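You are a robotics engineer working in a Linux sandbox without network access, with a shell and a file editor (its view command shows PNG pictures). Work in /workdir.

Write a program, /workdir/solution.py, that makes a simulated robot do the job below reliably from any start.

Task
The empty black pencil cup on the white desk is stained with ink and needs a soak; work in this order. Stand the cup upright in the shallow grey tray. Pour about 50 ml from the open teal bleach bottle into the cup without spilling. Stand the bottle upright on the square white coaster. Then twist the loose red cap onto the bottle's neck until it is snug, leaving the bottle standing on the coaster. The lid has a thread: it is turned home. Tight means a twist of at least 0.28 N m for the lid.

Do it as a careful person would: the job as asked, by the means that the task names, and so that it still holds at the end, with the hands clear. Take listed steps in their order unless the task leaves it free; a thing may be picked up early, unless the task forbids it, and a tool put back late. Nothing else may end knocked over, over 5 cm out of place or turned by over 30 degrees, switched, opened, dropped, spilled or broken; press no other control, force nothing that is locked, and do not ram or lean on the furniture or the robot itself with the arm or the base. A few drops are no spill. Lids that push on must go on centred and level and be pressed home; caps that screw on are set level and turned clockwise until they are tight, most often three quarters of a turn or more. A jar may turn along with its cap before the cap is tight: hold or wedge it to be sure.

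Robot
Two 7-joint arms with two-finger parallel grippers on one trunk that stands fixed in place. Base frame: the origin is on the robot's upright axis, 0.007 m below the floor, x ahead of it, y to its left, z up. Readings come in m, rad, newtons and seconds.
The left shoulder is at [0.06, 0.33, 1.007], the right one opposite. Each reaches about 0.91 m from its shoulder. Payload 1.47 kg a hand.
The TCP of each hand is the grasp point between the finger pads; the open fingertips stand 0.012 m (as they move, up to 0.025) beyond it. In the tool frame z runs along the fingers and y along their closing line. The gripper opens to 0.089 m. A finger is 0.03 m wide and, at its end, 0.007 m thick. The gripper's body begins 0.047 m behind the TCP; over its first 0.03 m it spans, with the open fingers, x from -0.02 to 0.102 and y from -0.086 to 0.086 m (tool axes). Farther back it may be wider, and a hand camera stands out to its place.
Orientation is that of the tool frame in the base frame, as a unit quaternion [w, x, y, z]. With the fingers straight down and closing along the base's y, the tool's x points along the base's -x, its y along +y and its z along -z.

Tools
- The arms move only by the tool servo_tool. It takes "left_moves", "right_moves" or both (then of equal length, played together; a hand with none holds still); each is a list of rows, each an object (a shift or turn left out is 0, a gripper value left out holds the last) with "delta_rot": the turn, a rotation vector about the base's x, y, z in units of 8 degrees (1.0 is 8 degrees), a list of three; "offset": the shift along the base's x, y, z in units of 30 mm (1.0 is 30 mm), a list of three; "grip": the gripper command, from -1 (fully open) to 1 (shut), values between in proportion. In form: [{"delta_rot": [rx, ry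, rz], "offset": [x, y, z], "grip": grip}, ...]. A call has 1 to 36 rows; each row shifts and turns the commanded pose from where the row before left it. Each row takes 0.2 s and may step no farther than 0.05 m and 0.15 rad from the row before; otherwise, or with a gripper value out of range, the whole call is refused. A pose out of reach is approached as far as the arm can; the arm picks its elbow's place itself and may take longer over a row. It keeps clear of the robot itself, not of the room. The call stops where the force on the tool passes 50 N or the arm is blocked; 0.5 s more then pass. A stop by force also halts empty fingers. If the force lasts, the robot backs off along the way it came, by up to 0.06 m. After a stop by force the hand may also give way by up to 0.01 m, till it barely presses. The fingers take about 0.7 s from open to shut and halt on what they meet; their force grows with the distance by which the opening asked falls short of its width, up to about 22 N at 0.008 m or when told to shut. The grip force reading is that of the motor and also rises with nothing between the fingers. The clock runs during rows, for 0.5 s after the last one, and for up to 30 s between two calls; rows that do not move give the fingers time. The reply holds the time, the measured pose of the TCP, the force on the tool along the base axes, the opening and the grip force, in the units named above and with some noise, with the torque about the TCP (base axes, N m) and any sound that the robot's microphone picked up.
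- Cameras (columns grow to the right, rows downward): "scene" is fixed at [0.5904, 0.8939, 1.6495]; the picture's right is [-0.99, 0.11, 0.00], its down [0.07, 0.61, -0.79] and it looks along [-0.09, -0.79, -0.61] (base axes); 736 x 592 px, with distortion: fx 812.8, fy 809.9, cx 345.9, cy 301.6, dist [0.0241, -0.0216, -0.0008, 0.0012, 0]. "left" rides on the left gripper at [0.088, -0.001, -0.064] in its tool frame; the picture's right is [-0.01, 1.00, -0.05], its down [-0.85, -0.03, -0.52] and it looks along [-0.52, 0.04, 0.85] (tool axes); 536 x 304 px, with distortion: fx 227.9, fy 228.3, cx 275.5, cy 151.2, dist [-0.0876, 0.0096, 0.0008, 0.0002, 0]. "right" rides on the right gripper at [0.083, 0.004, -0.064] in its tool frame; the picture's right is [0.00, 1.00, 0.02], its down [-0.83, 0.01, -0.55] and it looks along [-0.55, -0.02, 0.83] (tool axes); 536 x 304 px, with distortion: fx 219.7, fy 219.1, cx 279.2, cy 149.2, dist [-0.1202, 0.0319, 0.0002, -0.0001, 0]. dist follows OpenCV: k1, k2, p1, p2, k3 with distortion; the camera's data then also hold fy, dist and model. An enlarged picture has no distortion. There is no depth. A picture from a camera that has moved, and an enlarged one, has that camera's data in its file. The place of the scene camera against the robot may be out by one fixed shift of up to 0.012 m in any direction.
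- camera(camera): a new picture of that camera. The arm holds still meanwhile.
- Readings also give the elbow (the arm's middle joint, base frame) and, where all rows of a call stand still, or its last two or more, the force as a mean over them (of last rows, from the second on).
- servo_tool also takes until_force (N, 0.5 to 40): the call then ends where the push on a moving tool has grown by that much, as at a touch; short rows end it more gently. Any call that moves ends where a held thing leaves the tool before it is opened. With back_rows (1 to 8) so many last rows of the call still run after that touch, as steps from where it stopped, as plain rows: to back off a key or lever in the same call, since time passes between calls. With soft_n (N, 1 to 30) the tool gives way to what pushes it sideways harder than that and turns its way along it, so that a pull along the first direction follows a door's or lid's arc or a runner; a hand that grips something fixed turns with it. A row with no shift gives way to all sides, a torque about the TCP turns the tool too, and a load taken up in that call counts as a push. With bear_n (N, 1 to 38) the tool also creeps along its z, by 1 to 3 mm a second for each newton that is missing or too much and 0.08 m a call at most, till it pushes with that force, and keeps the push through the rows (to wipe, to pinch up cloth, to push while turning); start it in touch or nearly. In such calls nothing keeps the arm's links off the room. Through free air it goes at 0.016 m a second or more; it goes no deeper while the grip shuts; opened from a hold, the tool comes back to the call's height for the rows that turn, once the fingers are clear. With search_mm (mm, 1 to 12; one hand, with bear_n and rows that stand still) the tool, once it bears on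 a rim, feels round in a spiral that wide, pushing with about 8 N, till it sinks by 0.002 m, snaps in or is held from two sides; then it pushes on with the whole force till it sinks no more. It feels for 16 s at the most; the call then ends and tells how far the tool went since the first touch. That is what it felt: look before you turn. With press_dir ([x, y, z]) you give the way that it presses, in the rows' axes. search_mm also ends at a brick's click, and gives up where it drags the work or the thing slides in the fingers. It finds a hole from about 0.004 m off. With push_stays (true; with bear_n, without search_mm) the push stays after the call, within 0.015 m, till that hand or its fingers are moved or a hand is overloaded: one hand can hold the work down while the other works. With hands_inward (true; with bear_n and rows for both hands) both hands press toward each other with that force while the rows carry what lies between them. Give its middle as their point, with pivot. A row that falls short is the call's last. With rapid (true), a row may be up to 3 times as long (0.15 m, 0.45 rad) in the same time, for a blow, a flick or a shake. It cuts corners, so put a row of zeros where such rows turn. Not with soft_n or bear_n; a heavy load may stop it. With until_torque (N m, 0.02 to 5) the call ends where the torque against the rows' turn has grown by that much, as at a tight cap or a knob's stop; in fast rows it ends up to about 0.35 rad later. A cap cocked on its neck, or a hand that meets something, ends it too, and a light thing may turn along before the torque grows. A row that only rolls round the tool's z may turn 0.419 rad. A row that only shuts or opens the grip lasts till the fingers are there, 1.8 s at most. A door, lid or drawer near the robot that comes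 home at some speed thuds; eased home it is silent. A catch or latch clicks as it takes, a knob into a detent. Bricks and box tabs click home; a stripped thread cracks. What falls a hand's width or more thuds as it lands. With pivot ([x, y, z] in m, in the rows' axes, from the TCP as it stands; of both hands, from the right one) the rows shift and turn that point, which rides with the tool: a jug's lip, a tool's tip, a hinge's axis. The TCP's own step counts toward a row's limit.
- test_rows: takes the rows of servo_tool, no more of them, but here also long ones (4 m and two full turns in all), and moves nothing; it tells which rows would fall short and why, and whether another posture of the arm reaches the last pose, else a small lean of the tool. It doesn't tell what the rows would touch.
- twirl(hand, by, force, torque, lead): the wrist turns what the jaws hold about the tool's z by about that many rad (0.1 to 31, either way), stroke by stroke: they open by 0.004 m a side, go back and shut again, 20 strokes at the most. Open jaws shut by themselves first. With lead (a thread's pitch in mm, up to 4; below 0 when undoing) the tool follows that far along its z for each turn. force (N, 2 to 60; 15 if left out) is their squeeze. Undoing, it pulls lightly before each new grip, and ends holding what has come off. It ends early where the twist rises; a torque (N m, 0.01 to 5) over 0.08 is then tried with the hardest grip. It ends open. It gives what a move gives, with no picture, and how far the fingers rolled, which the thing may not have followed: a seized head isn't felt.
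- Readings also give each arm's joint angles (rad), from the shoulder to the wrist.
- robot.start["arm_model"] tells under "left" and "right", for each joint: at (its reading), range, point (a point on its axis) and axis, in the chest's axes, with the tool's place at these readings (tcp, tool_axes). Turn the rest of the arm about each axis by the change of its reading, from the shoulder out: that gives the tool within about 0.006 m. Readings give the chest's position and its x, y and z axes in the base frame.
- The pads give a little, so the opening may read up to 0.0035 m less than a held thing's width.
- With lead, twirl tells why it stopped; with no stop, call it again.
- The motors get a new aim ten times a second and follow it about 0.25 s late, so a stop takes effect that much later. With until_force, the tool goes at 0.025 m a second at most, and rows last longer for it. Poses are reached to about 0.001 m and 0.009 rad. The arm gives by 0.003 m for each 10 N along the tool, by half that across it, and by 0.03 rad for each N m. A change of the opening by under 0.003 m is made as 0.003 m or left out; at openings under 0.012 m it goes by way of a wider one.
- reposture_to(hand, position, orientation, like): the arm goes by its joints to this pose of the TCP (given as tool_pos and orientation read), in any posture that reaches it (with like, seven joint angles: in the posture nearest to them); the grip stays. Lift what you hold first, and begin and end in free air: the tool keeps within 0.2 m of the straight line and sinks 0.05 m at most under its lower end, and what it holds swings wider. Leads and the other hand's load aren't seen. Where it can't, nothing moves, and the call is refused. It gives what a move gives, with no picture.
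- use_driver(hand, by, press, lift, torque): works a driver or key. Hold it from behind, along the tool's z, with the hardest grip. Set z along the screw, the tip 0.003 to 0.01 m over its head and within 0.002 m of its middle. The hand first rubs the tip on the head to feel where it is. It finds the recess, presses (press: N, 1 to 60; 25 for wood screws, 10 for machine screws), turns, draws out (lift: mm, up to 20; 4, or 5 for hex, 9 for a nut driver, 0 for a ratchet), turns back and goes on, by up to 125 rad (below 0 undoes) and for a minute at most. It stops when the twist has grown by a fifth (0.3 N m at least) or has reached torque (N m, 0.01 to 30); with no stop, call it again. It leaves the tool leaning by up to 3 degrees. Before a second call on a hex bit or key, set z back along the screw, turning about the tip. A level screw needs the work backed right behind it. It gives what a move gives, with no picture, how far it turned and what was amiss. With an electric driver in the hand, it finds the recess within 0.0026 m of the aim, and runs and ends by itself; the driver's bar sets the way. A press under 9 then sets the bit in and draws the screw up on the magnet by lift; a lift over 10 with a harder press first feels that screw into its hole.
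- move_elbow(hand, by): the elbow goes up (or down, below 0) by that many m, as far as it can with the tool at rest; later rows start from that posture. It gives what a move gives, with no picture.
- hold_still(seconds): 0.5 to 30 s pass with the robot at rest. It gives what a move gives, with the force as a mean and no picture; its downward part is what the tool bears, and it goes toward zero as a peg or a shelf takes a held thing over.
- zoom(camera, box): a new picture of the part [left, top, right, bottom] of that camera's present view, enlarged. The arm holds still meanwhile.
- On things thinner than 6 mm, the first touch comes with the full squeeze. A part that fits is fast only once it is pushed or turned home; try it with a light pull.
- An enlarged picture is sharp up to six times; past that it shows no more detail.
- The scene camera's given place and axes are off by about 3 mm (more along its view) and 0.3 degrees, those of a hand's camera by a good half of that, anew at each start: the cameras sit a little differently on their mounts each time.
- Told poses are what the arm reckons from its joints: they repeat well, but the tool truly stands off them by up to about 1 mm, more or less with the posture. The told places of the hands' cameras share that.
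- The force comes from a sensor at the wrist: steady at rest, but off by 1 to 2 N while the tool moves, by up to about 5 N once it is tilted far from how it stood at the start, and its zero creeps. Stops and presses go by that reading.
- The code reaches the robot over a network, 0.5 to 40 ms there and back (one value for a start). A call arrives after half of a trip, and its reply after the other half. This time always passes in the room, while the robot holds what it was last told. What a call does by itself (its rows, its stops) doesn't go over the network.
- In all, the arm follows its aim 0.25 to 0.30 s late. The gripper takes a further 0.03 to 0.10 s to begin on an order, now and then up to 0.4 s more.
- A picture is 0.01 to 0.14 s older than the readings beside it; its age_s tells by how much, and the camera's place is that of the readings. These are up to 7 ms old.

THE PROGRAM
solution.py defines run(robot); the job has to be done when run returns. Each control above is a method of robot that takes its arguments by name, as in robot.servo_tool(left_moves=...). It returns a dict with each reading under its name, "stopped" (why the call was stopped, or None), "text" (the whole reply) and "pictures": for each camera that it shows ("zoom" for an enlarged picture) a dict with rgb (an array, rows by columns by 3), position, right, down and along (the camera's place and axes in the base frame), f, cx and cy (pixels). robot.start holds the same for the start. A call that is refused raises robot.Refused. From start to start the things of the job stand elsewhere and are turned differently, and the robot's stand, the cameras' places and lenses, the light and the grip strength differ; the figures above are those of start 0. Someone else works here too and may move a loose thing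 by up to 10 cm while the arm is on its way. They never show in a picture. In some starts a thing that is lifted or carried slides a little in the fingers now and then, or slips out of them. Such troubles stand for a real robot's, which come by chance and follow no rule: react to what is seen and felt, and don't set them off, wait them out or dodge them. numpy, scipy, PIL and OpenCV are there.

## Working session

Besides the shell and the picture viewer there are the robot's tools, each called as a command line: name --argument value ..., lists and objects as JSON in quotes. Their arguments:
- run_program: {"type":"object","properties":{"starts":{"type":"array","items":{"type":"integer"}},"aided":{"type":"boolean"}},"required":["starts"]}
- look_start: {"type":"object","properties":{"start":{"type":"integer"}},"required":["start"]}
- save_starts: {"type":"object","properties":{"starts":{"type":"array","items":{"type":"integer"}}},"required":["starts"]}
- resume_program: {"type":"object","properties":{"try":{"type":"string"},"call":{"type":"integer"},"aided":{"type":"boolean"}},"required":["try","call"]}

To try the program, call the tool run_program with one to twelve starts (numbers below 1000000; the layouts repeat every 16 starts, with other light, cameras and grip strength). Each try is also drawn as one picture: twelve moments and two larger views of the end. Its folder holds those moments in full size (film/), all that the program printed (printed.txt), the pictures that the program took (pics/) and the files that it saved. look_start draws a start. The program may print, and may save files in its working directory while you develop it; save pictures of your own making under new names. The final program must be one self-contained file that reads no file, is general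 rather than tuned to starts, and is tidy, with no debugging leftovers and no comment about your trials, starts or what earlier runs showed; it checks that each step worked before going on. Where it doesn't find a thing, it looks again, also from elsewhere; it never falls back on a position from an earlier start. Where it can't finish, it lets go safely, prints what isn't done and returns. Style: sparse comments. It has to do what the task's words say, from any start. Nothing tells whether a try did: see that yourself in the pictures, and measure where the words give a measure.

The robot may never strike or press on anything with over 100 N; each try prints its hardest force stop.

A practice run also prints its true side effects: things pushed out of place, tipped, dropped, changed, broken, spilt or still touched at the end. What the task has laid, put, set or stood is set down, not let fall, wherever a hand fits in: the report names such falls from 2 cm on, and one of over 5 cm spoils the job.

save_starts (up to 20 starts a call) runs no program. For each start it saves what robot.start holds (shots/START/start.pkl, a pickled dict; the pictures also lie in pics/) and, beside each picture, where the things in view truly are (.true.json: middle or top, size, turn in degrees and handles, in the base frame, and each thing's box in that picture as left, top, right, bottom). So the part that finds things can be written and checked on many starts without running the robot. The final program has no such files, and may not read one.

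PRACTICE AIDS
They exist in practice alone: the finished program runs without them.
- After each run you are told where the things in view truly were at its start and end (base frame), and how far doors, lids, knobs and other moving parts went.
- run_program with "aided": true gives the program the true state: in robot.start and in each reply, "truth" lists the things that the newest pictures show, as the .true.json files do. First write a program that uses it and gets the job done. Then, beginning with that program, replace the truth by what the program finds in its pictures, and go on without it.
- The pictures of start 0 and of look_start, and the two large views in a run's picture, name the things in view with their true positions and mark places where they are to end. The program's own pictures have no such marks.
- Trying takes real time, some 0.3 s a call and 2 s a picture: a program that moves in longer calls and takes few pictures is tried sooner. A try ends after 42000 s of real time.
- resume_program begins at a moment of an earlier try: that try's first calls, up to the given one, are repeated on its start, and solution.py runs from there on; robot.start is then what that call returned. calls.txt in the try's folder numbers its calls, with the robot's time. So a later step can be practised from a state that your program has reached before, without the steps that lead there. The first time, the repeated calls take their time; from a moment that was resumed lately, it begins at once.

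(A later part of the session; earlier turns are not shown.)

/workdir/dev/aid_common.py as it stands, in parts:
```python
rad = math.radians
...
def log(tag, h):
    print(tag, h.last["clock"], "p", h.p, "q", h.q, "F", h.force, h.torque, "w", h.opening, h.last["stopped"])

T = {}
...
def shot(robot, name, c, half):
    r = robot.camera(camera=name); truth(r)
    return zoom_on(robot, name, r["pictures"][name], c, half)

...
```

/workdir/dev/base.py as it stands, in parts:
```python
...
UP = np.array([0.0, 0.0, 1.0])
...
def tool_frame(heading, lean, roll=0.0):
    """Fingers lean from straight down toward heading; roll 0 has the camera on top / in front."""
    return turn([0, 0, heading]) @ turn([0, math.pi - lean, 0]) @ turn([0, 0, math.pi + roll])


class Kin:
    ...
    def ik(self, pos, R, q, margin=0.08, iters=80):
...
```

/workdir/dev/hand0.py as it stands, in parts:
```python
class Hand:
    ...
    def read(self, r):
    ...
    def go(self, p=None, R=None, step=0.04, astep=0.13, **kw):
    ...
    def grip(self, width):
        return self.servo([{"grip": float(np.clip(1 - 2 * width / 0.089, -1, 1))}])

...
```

```bash
cd /workdir/dev; cat base.py hand0.py aid_common.py
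```

```text
import math
import numpy as np
import cv2
from scipy.spatial.transform import Rotation as Rot

UP = np.array([0.0, 0.0, 1.0])


def unit(v):
    v = np.asarray(v, float)
    return v / np.linalg.norm(v)


def quat_to_mat(q):
    return Rot.from_quat([q[1], q[2], q[3], q[0]]).as_matrix()


def mat_to_quat(R):
    x, y, z, w = Rot.from_matrix(R).as_quat()
    return [float(w), float(x), float(y), float(z)]


def turn(v):
    return Rot.from_rotvec(v).as_matrix()


def rotvec(R):
    return Rot.from_matrix(R).as_rotvec()


def tool_frame(heading, lean, roll=0.0):
    """Fingers lean from straight down toward heading; roll 0 has the camera on top / in front."""
    return turn([0, 0, heading]) @ turn([0, math.pi - lean, 0]) @ turn([0, 0, math.pi + roll])


class Kin:
    def __init__(self, start, hand):
        m = start["arm_model"][hand]
        C = np.array(start["chest axes"], float).T
        c = np.array(start["chest position"], float)
        self.at = np.array(m["at"])
        self.lo, self.hi = np.array(m["range"]).T
        self.point = np.array(m["point"]) @ C.T + c
        self.axis = np.array([unit(a) for a in m["axis"]]) @ C.T
        self.tcp = C @ np.array(m["tcp"]) + c
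        self.R = Rot.from_matrix(C @ np.array(m["tool_axes"]).T).as_matrix()

    def fk(self, q):
        R, t = np.eye(3), np.zeros(3)
        pts, axs = [], []
        steps = Rot.from_rotvec(self.axis * (q - self.at)[:, None]).as_matrix()
        for p, a, S in zip(self.point, self.axis, steps):
            pts.append(R @ p + t)
            axs.append(R @ a)
            t = t + R @ (p - S @ p)
            R = R @ S
        return R @ self.tcp + t, R @ self.R, np.array(pts), np.array(axs)

    def ik(self, pos, R, q, margin=0.08, iters=80):
        q = np.clip(np.array(q, float), self.lo + margin, self.hi - margin)
        for _ in range(iters):
            p, Rq, pts, axs = self.fk(q)
            e = np.r_[pos - p, 0.3 * rotvec(R @ Rq.T)]
            if np.linalg.norm(e) < 2e-4:
                return q
            J = np.vstack([np.cross(axs, p - pts).T, 0.3 * axs.T])
            dq = J.T @ np.linalg.solve(J @ J.T + 1e-4 * np.eye(6), e)
            dq *= min(1.0, 0.3 / np.abs(dq).max())
            q = np.clip(q + dq, self.lo + margin, self.hi - margin)
        return None

class Hand:
    def __init__(self, robot, name):
        self.robot, self.name = robot, name
        self.kin = Kin(robot.start, name)
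        self.read(robot.start)
        pic = robot.start["pictures"][name]
        self.cam_R = self.R.T @ np.array([pic["right"], pic["down"], pic["along"]]).T
        self.cam_p = self.R.T @ (pic["position"] - self.p)

    def read(self, r):
        n = self.name
        self.last = r
        self.p = np.array(r[n + "_tool_pos"], float)
        self.R = quat_to_mat(r[n + "_orientation"])
        self.q = np.array(r[n + "_joint angles"], float)
        self.force = np.array(r[n + "_wrist_force"], float)
        self.torque = np.array(r[n + "_torque"], float)
        self.opening = r[n + "_opening"]
        return r

    def servo(self, rows, **kw):
        return self.read(self.robot.servo_tool(**{self.name + "_moves": rows}, **kw))

    def go(self, p=None, R=None, step=0.04, astep=0.13, **kw):
        p = self.p if p is None else np.asarray(p, float)
        R = self.R if R is None else R
        d, w = p - self.p, rotvec(R @ self.R.T)
        n = max(1, math.ceil(np.linalg.norm(d) / step), math.ceil(np.linalg.norm(w) / astep))
        rows = [{"offset": (d / n / 0.03).tolist(), "delta_rot": (np.degrees(w) / n / 8).tolist()}] * n
        for i in range(0, n, 36):
            r = self.servo(rows[i:i + 36], **kw)
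            if r["stopped"]:
                print("stopped", r["stopped"])
                break
        return r

    def grip(self, width):
        return self.servo([{"grip": float(np.clip(1 - 2 * width / 0.089, -1, 1))}])

    def repose(self, p, R, like=None):
        kw = {} if like is None else {"like": [float(a) for a in like]}
        return self.read(self.robot.reposture_to(hand=self.name, position=[float(a) for a in p], orientation=mat_to_quat(R), **kw))

    def view_pose(self, eye, target, top=UP):
        a = unit(np.subtract(target, eye))
        r = unit(np.cross(a, top))
        Rc = np.array([r, np.cross(a, r), a]).T
        R = Rot.from_matrix(Rc @ self.cam_R.T).as_matrix()
        return np.asarray(eye) - R @ self.cam_p, R

    def picture(self):
        return self.robot.camera(camera=self.name)["pictures"][self.name]


def cam_axes(pic):
    return np.array([pic["right"], pic["down"], pic["along"]], float)


def project(pic, pts):
    c = (np.asarray(pts, float) - pic["position"]) @ cam_axes(pic).T
    z = np.maximum(c[..., 2], 1e-3)
    x, y = c[..., 0] / z, c[..., 1] / z
    if pic.get("dist") is not None:
        k1, k2, p1, p2, k3 = pic["dist"]
        r2 = np.minimum(x * x + y * y, 4.0)
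        s = 1 + r2 * (k1 + r2 * (k2 + r2 * k3))
        x, y = (x * s + 2 * p1 * x * y + p2 * (r2 + 2 * x * x), y * s + p1 * (r2 + 2 * y * y) + 2 * p2 * x * y)
    return np.stack([pic["cx"] + pic["f"] * x, pic["cy"] + pic.get("fy", pic["f"]) * y], -1)


def rays(pic, px):
    px = np.asarray(px, float)
    xd = (px[..., 0] - pic["cx"]) / pic["f"]
    yd = (px[..., 1] - pic["cy"]) / pic.get("fy", pic["f"])
    x, y = xd, yd
    if pic.get("dist") is not None:
        k1, k2, p1, p2, k3 = pic["dist"]
        for _ in range(15):
            r2 = np.minimum(x * x + y * y, 4.0)
            s = 1 + r2 * (k1 + r2 * (k2 + r2 * k3))
            x, y = ((xd - 2 * p1 * x * y - p2 * (r2 + 2 * x * x)) / s, (yd - p1 * (r2 + 2 * y * y) - 2 * p2 * x * y) / s)
    return np.stack([x, y, np.ones_like(x)], -1) @ cam_axes(pic)


def on_plane(pic, px, z):
    d = rays(pic, px)
    return pic["position"] + d * ((z - pic["position"][2]) / d[..., 2:3])


def zoom_on(robot, name, pic, centre, half):
    u, v = project(pic, centre)
    s = half * pic["f"] / ((np.asarray(centre) - pic["position"]) @ pic["along"])
    h, w = pic["rgb"].shape[:2]
    box = [int(max(0, u - s)), int(max(0, v - s)), int(min(w, u + s)), int(min(h, v + s))]
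    return robot.zoom(camera=name, box=box)["pictures"]["zoom"]
rad = math.radians
def flat(h): return np.array([math.cos(h), math.sin(h), 0.0])

def rows_through(poses, p, R):
    rows = []
    for p2, R2 in poses:
        rows.append({"offset": ((p2 - p) / 0.03).tolist(), "delta_rot": (np.degrees(rotvec(R2 @ R.T)) / 8).tolist()})
        p, R = p2, R2
    return rows

def play(h, poses, **kw):
    rows = rows_through(poses, h.p, h.R)
    for i in range(0, len(rows), 36):
        r = h.servo(rows[i:i + 36], **kw)
        if r["stopped"]:
            print("stopped", r["stopped"]); break
    return r

def log(tag, h):
    print(tag, h.last["clock"], "p", h.p, "q", h.q, "F", h.force, h.torque, "w", h.opening, h.last["stopped"])

T = {}
def truth(r):
    for t in r.get("truth") or []:
        T[t["name"]] = t

def shot(robot, name, c, half):
    r = robot.camera(camera=name); truth(r)
    return zoom_on(robot, name, r["pictures"][name], c, half)

def do_cup(robot, L, Rh):
    cup = np.array(T["pencil cup"]["centre"]); desk = T["pencil cup"]["foot_top_z"][0]; cup[2] = desk
    tray = np.array(T["stone tray"]["centre"]); tray[2] = desk
    hd = rad(10); f, s = flat(hd), flat(hd + math.pi / 2)
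    R = tool_frame(hd, rad(58), math.pi)
    L.repose((0.5, cup[1], 1.15), tool_frame(hd, rad(40), math.pi), like=[-0.9, 0.7, 1.3, 2.3, -2.0, 0.9, -1.2]); log("park", L)
    a, n = R[:, 2], -R[:, 0]
    corner = cup + s * 0.039 + f * 0.010 + UP * (0.095 - 0.017)
    tcp = corner + 0.015 * n - 0.025 * a
    print("tcp rel", tcp - cup)
    L.go(tcp - 0.13 * a, R); log("pre", L)
    shot(robot, "left", cup + UP * 0.07, 0.07)
    L.grip(0.02)
    L.go(tcp - 0.03 * a); log("pre2", L)
    shot(robot, "left", cup + UP * 0.07, 0.07)
    L.go(tcp, step=0.01, until_force=5); log("in", L)
    shot(robot, "right", cup + UP * 0.1, 0.1)
    L.grip(0); log("shut", L)
    print(robot.hold_still(seconds=1)["left_mean force"])
    L.go(L.p + UP * 0.008, step=0.004); log("lift", L)
    print(robot.hold_still(seconds=1)["left_mean force"])
    shot(robot, "left", cup + UP * 0.07, 0.07); print(T["pencil cup"])
    L.go(L.p - flat(rad(5)) * 0.06 + UP * 0.035, step=0.015); log("out", L)
    L.go(tcp - cup + tray + UP * 0.035, step=0.02); log("over", L)
    shot(robot, "right", tray + UP * 0.1, 0.1); print(T["pencil cup"])
    L.go(L.p - UP * 0.04, step=0.004, until_force=3); log("down", L); print(L.p - (tcp - cup + tray))
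    L.grip(0.02)
    L.go(L.p - 0.06 * a + UP * 0.01, step=0.02); log("off", L)
    L.go(L.p + [-0.02, 0.15, 0.12]); log("away", L)
    shot(robot, "left", tray + UP * 0.05, 0.1); print(T["pencil cup"])

def exact(h, p, R, seed):
    q = h.kin.ik(np.array(p, float), R, seed)
    return h.repose(p, R, like=seed if q is None else q)

GZ = 0.12
def pour_pose(th, hd, cup, rim, desk):
    f, s = flat(hd), flat(hd + math.pi / 2)
    Rb = turn(-f * th)
    lip = cup - s * (0.008 + 0.125 * max(0, 1 - th / rad(50)) ** 1.5)
    lip[2] = max(rim + 0.016 + 0.045 * math.cos(th), desk + 0.035 + 0.2425 * math.cos(th) + 0.02 * math.sin(th),
                 desk + 0.035 + (0.2425 - GZ) * math.cos(th) + 0.066 * math.sin(th))
    return lip + Rb @ (-s * 0.015 - UP * (0.2425 - GZ) - f * 0.004), Rb @ tool_frame(hd, math.pi / 2)

def weigh(robot, t=1.0):
    return np.array(robot.hold_still(seconds=t)["right_mean force"])

def grab_bottle(robot, L, Rh, desk, bot, hd):
    R = tool_frame(hd, math.pi / 2); f = flat(hd)
    tcp = bot + UP * GZ - f * 0.004
    exact(Rh, tcp - f * 0.07 + UP * 0.25, R, [0.1, 0.2, 0.5, 2.2, -2.4, 1.2, 2.6]); log("park", Rh)
    Rh.go(tcp - f * 0.07 + UP * 0.08); log("look", Rh)
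    shot(robot, "right", bot + UP * 0.22, 0.05)
    Rh.go(tcp - f * 0.07); log("pre", Rh)
    Rh.go(tcp, step=0.01, until_force=4); log("in", Rh)
    print("empty", weigh(robot, 2))
    Rh.grip(0); log("shut", Rh)
    Rh.go(tcp + UP * 0.035, step=0.007); log("lift", Rh)
    print("full", weigh(robot, 2))
    shot(robot, "right", bot + UP * 0.22, 0.05); print(T["bleach bottle"])
```

```bash
cd /workdir/dev; cat aid4.py aid5.py util.py mont.py
```

```text
GZ = 0.135
def run(robot):
    np.set_printoptions(precision=4, suppress=True, linewidth=200)
    truth(robot.start)
    L, Rh = Hand(robot, "left"), Hand(robot, "right")
    desk = 0.745; bot = np.array([0.614, 0.012, desk]); hd = rad(-6); co = np.array([0.619, -0.139, desk + 0.007]); cap = np.array([0.78, -0.16, desk])
    exact(Rh, (0.55, -0.25, 1.15), tool_frame(rad(10), rad(25)), [0, 0.0, 0.0, 1.8, 0, 1.3, 0]); log("R", Rh)
    R = tool_frame(hd, math.pi / 2, math.pi); f = flat(hd)
    tcp = bot + UP * GZ - f * 0.004
    exact(L, tcp - f * 0.09 + UP * 0.25 + [0, 0.1, 0], R, [0.3, 0.3, 0.5, 2.2, -2.2, 1.06, -0.7]); log("Lpark", L)
    L.go(tcp - f * 0.07 + UP * 0.05); L.go(tcp - f * 0.07); 
    shot(robot, "left", bot + UP * 0.15, 0.1)
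    L.go(tcp, step=0.01, until_force=4); log("Lin", L)
    L.grip(0); log("Lshut", L)
    L.go(tcp + UP * 0.035, step=0.007); L.go(L.p + [-0.02, 0.06, 0], step=0.01)
    R = tool_frame(rad(10), rad(16))
    grasp = cap + UP * 0.027
    Rh.go(grasp + UP * 0.25 + [-0.05, -0.03, 0], R); Rh.go(grasp + UP * 0.07); Rh.grip(0.055); log("over cap", Rh)
    shot(robot, "right", cap + UP * 0.02, 0.04)
    grasp = cap + UP * 0.008 - R[:, 2] * 0.023 + flat(rad(10)) * 0.002
    Rh.go(grasp, step=0.01, until_force=4); log("at cap", Rh)
    Rh.grip(0); log("cap shut", Rh)
    Rh.go(grasp + UP * 0.05, step=0.015)
    shot(robot, "right", cap + UP * 0.07, 0.04); print(T["lid"])
    off = Rh.p - (np.array(T["lid"]["centre"]) - UP * 0.014); print("off", off)
    Rh.go(grasp + UP * 0.33 + [-0.05, -0.03, 0]); log("cap up", Rh)
    hd = rad(-20); f = flat(hd); R = tool_frame(hd, math.pi / 2, math.pi)
    tcp = co + UP * GZ - f * 0.004
    L.go(tcp + UP * 0.02, R, step=0.012)
    L.go(tcp - UP * 0.01, step=0.003, until_force=5); log("down", L); print(L.p - tcp)
    shot(robot, "scene", co + UP * 0.26, 0.05); print(T["bleach bottle"])
    neck = np.array(T["bleach bottle"]["centre"]); neck[2] = co[2] + 0.263
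    Rh.go(neck + off + UP * 0.03, step=0.03); Rh.go(neck + off + UP * 0.008, step=0.01); log("over neck", Rh)
    shot(robot, "right", neck, 0.04); print(T["lid"], T["bleach bottle"])
    Rh.go(Rh.p - UP * 0.04, step=0.002, until_force=4); log("touch", Rh); print("cap bottom over coaster", (Rh.p - off)[2] - co[2])
    shot(robot, "right", neck, 0.04); print(T["lid"])
def run(robot):
    np.set_printoptions(precision=4, suppress=True, linewidth=200)
    robot.start["pictures"] = {n: robot.camera(camera=n)["pictures"][n] for n in ("left", "right")}
    L, Rh = Hand(robot, "left"), Hand(robot, "right")
    neck = np.array([0.617, -0.139, 1.015])
    r = Rh.servo([{}] * 3, bear_n=6, search_mm=5, press_dir=[0, 0, -1]); log("search", Rh); print(r["text"][:400])
    shot(robot, "right", neck, 0.04); print(T["lid"], T["bleach bottle"]["centre"], T["bleach bottle"]["tilt"])
import json,glob,os
import numpy as np
from PIL import Image
exec(open('/workdir/dev/base.py').read()); exec(open('/workdir/dev/hand0.py').read())
np.set_printoptions(precision=4,suppress=True,linewidth=170)
def loadpic(f):
    j=json.load(open(f[:-4]+'.json'))
    for k in ('position','right','down','along'): j[k]=np.array(j[k],float)
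    j['rgb']=np.array(Image.open(f).convert('RGB'))
    return j
def pic(run,n):
    return loadpic(glob.glob(f'/workdir/runs/{run}*/pics/{n:03d}_*.png')[0])
def tri(obs):
    A=np.zeros((3,3));b=np.zeros(3)
    for p,px in obs:
        d=unit(rays(p,px));M=np.eye(3)-np.outer(d,d);A+=M;b+=M@p['position']
    X=np.linalg.solve(A,b)
    return X,[np.round(project(p,X)-px,1) for p,px in obs]
import sys,glob
from PIL import Image, ImageDraw
def mont(files,out,cols=2,scale=1.0):
    ims=[Image.open(f).convert('RGB') for f in files]
    ims=[i.resize((int(i.width*scale),int(i.height*scale)),Image.LANCZOS) for i in ims]
    w=max(i.width for i in ims);h=max(i.height for i in ims)
    W=Image.new('RGB',(w*cols,h*((len(ims)+cols-1)//cols)))
    for k,(i,f) in enumerate(zip(ims,files)):
        ImageDraw.Draw(i).text((2,2),f.split('/')[-1],fill=(255,255,0))
        W.paste(i,((k%cols)*w,(k//cols)*h))
    W.save(out)
if __name__=='__main__':
    run=sys.argv[1]; cols=int(sys.argv[2]); sc=float(sys.argv[3])
    d=glob.glob(f'/workdir/runs/{run}*')[0]
    files=[]
    for n in sys.argv[4:]:
        files+=sorted(glob.glob(f'{d}/pics/{int(n):03d}_*.png')) if n.isdigit() else sorted(glob.glob(f'{d}/{n}'))
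    mont(files,'/tmp/m.png',cols,sc)
```

```bash
cd /workdir/runs; cat 010_start1/printed.txt | cut -c1-700; echo; cat 010_start1/calls.txt | tail -12 | cut -c1-250; ls 010_start1 010_start1/pics
```

```text
search 54.1 p [ 0.6098 -0.1384  1.0244] q [ 0.232  0.145  0.131  1.789 -0.094  0.934  0.225] F [-0.2 -1.1 -0.1] [ 0.11 -0.05  0.01] w 0.0357 stopped in row 3 (right hand): it sank and bears again, or is held from two sides; the commanded pose is now the measured one
clock: 54.1
left_tool_pos: [0.6151, -0.1375, 0.8987]
left_orientation: [0.696, 0.123, 0.696, -0.123]
left_wrist_force: [-1.3, 1.2, -0.7]
left_mean force: [-0.64, 0.43, -2.2]
left_torque: [0.01, 0.43, -0.08]
left_opening: 0.0673
left_grasp_force: 26.6
left_joint angles: [0.41, 0.742, 0.473, 1.859, -2.702, 1.15, -0.531]
left_elbow: [0.2629, 0.2153, 1.192]
right_tool_pos: [0.6098, -0.1384, 1.0244]
ri
{'name': 'lid', 'centre': [0.615, -0.137, 1.008], 'size': [0.036, 0.036, 0.028], 'yaw': -29.0, 'tilt': 1, 'foot_top_z': [0.994, 1.023]} [0.617, -0.138, 0.884] 1

26 39.8 s servo_tool
27 40.9 s servo_tool
28 40.9 s camera
29 41.0 s zoom
30 42.9 s servo_tool
31 42.9 s camera
32 42.9 s zoom
33 43.0 s camera
34 43.0 s camera
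35 54.1 s servo_tool
36 54.1 s camera
37 54.2 s zoom
010_start1:
calls.txt
film
film.png
pics
printed.txt
solution.py

010_start1/pics:
040_zoom.json
040_zoom.png
041_left.json
041_left.png
042_right.json
042_right.png
045_right.json
045_right.png
046_zoom.json
046_zoom.png
```

View /workdir/start0/pics/000_scene.png

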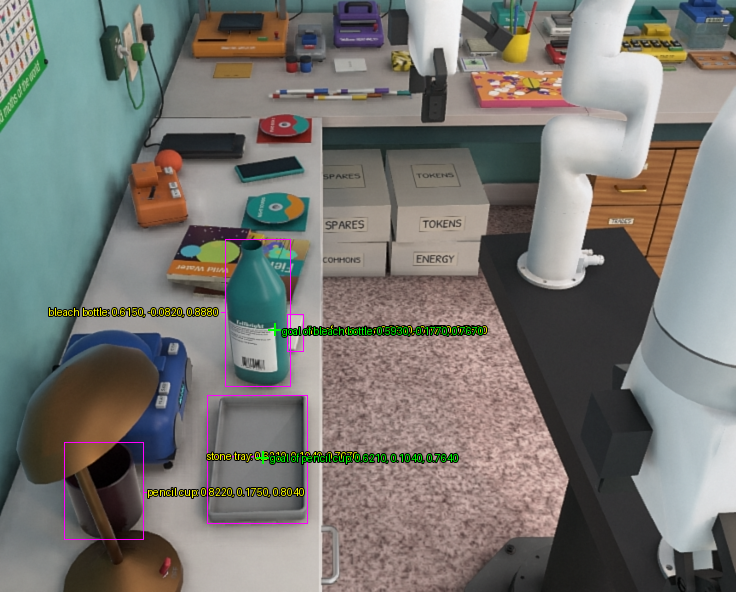

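```bash
cd /workdir/dev; cat > aid6.py <<'EOF'
def run(robot):
    np.set_printoptions(precision=4, suppress=True, linewidth=200)
    robot.start["pictures"] = {n: robot.camera(camera=n)["pictures"][n] for n in ("left", "right")}
    L, Rh = Hand(robot, "left"), Hand(robot, "right")
    neck = np.array([0.6155, -0.1375, 1.015])
    Rh.grip(0.055)
    Rh.go(Rh.p - Rh.R[:, 2] * 0.04, step=0.02)
    R = tool_frame(rad(10), 0)
    Rh.go(neck + UP * 0.05, R); log("above", Rh)
    shot(robot, "right", neck, 0.04); print(T["lid"])
    Rh.go(neck + UP * 0.008, step=0.01); log("at", Rh)
    Rh.grip(0); log("shut", Rh)
    for k in range(4):
        r = Rh.read(robot.twirl(hand="right", by=3.0, force=20, torque=0.4, lead=3))
        print(r["text"][:330]); log("tw", Rh); print({k: v for k, v in r.items() if k.startswith("left_t") or k.startswith("left_or") or not k.startswith(("left", "right", "text", "truth", "pictures"))})
        shot(robot, "right", neck, 0.04); print(T["lid"], T["bleach bottle"]["yaw"])
EOF
cat base.py hand0.py aid_common.py aid6.py > ../solution.py
```

```text
(no output)
```

resume_program --try "010_start1" --call 37 --aided true

```text
start 1: the program ran to its end; ended at 123 s after 21 calls; force stops 0; side effects: bleach bottle is still touched; picture: runs/011_start1/film.png
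truly, at the start (base frame, m): pencil cup middle [0.768, 0.247, 0.793], turned -76.0 degrees; stone tray middle [0.589, 0.226, 0.755], turned 101.0 degrees; bleach bottle middle [0.614, 0.012, 0.877], turned 174.0 degrees; transfer coaster middle [0.619, -0.139, 0.749], turned -67.0 degrees
truly, at the end (base frame, m): pencil cup middle [0.768, 0.247, 0.793], turned -76.0 degrees; stone tray middle [0.589, 0.226, 0.755], turned 101.0 degrees; bleach bottle middle [0.617, -0.138, 0.884], turned 166.0 degrees; transfer coaster middle [0.619, -0.139, 0.749], turned -67.0 degrees; lid middle [0.616, -0.138, 1.005], turned 62.0 degrees; cd player stop button middle [0.732, 0.033, 0.849], slid to -0.0 (shut 0.0, open 0.003); book middle [0.726, -0.295, 0.779], turned -81.0 degrees; book middle [0.648, -0.311, 0.749], turned -83.0 degrees; book middle [0.718, -0.304, 0.763], turned -91.0 degrees; cd player skip button middle [0.724, 0.117, 0.849], slid to -0.0 (shut 0.0, open 0.003); cd player lid middle [0.809, 0.09, 0.875], turned to -0.0 degrees (shut 0.0, open 85.0); cd player play button middle [0.722, 0.143, 0.849], slid to -0.0 (shut 0.0, open 0.003); cd player middle [0.796, 0.089, 0.802], turned -85.0 degrees; alarm clock hour button middle [0.821, -0.501, 0.804], slid to -0.0 (shut 0.0, open 0.003)
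truly, parts that move: cd player stop button slides from 0 (shut) to 3 (open) mm: -0 at the start, -0 to -0 on the way, -0 at the end; cd player skip button slides from 0 (shut) to 3 (open) mm: -0 at the start, -0 to -0 on the way, -0 at the end; cd player lid turns from 0 (shut) to 85 (open) degrees: -0 at the start, -0 to -0 on the way, -0 at the end; cd player play button slides from 0 (shut) to 3 (open) mm: -0 at the start, -0 to -0 on the way, -0 at the end; alarm clock hour button slides from 0 (shut) to 3 (open) mm: -0 at the start, -0 to -0 on the way, -0 at the end; alarm clock alarm switch turns from 0 (shut) to 50 (open) degrees: 0 at the start, 0 to 0 on the way, 0 at the end
sked for', 'clock': 91.4, 'left_tool_pos': [0.6155, -0.1376, 0.8983], 'left_orientation': [0.696, 0.125, 0.696, -0.125], 'left_torque': [0.09, 0.42, -0.08], 'chest position': [-0.0, 0.0, 1.0071], 'chest axes': [[1.0, 0.0, -0.0001], [0.0, 1.0, 0.0], [0.0001, 0.0, 1.0]], 'fingers rolled': 1.082, 'strokes': 3}
{'name': 'lid', 'centre': [0.616, -0.138, 1.005], 'size': [0.036, 0.036, 0.028], 'yaw': 65.0, 'tilt': 0, 'foot_top_z': [0.991, 1.019]} 166.0
clock: 110.7
left_tool_pos: [0.6158, -0.1373, 0.8983]
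left_orientation: [0.696, 0.124, 0.696, -0.124]
left_wrist_force: [-1.0, 0.5, -0.4]
left_mean force: [-1.15, 0.09, -0.37]
left_torque: [0.14, 0.41, -0.09]
left_opening: 0.0673
left_grasp_force: 26.7
left_joint angles: [0.412, 0.74, 0.469, 1.859, -2.705, 1.145, -0.529]
left_el
tw 110.7 p [ 0.6157 -0.1378  1.0208] q [ 0.291  0.389  0.052  1.381 -0.014  1.368  0.73 ] F [-0.2 -0.1 -0.3] [ 0.02 -0.04 -0.01] w 0.0525 the twist at the wrist rose to the torque asked for
{'stopped': 'the twist at the wrist rose to the torque asked for', 'clock': 110.7, 'left_tool_pos': [0.6158, -0.1373, 0.8983], 'left_orientation': [0.696, 0.124, 0.696, -0.124], 'left_torque': [0.14, 0.41, -0.09], 'chest position': [-0.0, 0.0, 1.0071], 'chest axes': [[1.0, 0.0, 0.0], [0.0, 1.0, 0.0], [0.0, 0.0, 1.0]], 'fingers rolled': 0.017, 'strokes': 2}
{'name': 'lid', 'centre': [0.617, -0.138, 1.005], 'size': [0.036, 0.036, 0.028], 'yaw': 62.0, 'tilt': 0, 'foot_top_z': [0.991, 1.019]} 166.0
clock: 122.7
left_tool_pos: [0.6156, -0.1375, 0.8985]
left_orientation: [0.696, 0.124, 0.696, -0.124]
left_wrist_force: [-1.2, 0.2, -1.9]
left_mean force: [-1.17, 0.07, -1.93]
left_torque: [0.07, 0.4, -0.08]
left_opening: 0.0673
left_grasp_force: 26.0
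left_joint angles: [0.412, 0.74, 0.471, 1.859, -2.704, 1.147, -0.529]
left_elb
tw 122.7 p [ 0.6162 -0.1381  1.0211] q [ 0.297  0.387  0.044  1.381 -0.012  1.365  0.787] F [ 0.  -0.2 -0.5] [ 0.03  0.   -0.01] w 0.0525 the twist at the wrist rose to the torque asked for
{'stopped': 'the twist at the wrist rose to the torque asked for', 'clock': 122.7, 'left_tool_pos': [0.6156, -0.1375, 0.8985], 'left_orientation': [0.696, 0.124, 0.696, -0.124], 'left_torque': [0.07, 0.4, -0.08], 'chest position': [0.0001, 0.0, 1.0071], 'chest axes': [[1.0, 0.0, -0.0001], [0.0, 1.0, 0.0], [0.0001, 0.0, 1.0]], 'fingers rolled': 0.017, 'strokes': 2}
{'name': 'lid', 'centre': [0.616, -0.138, 1.005], 'size': [0.036, 0.036, 0.028], 'yaw': 62.0, 'tilt': 0, 'foot_top_z': [0.991, 1.019]} 166.0
```

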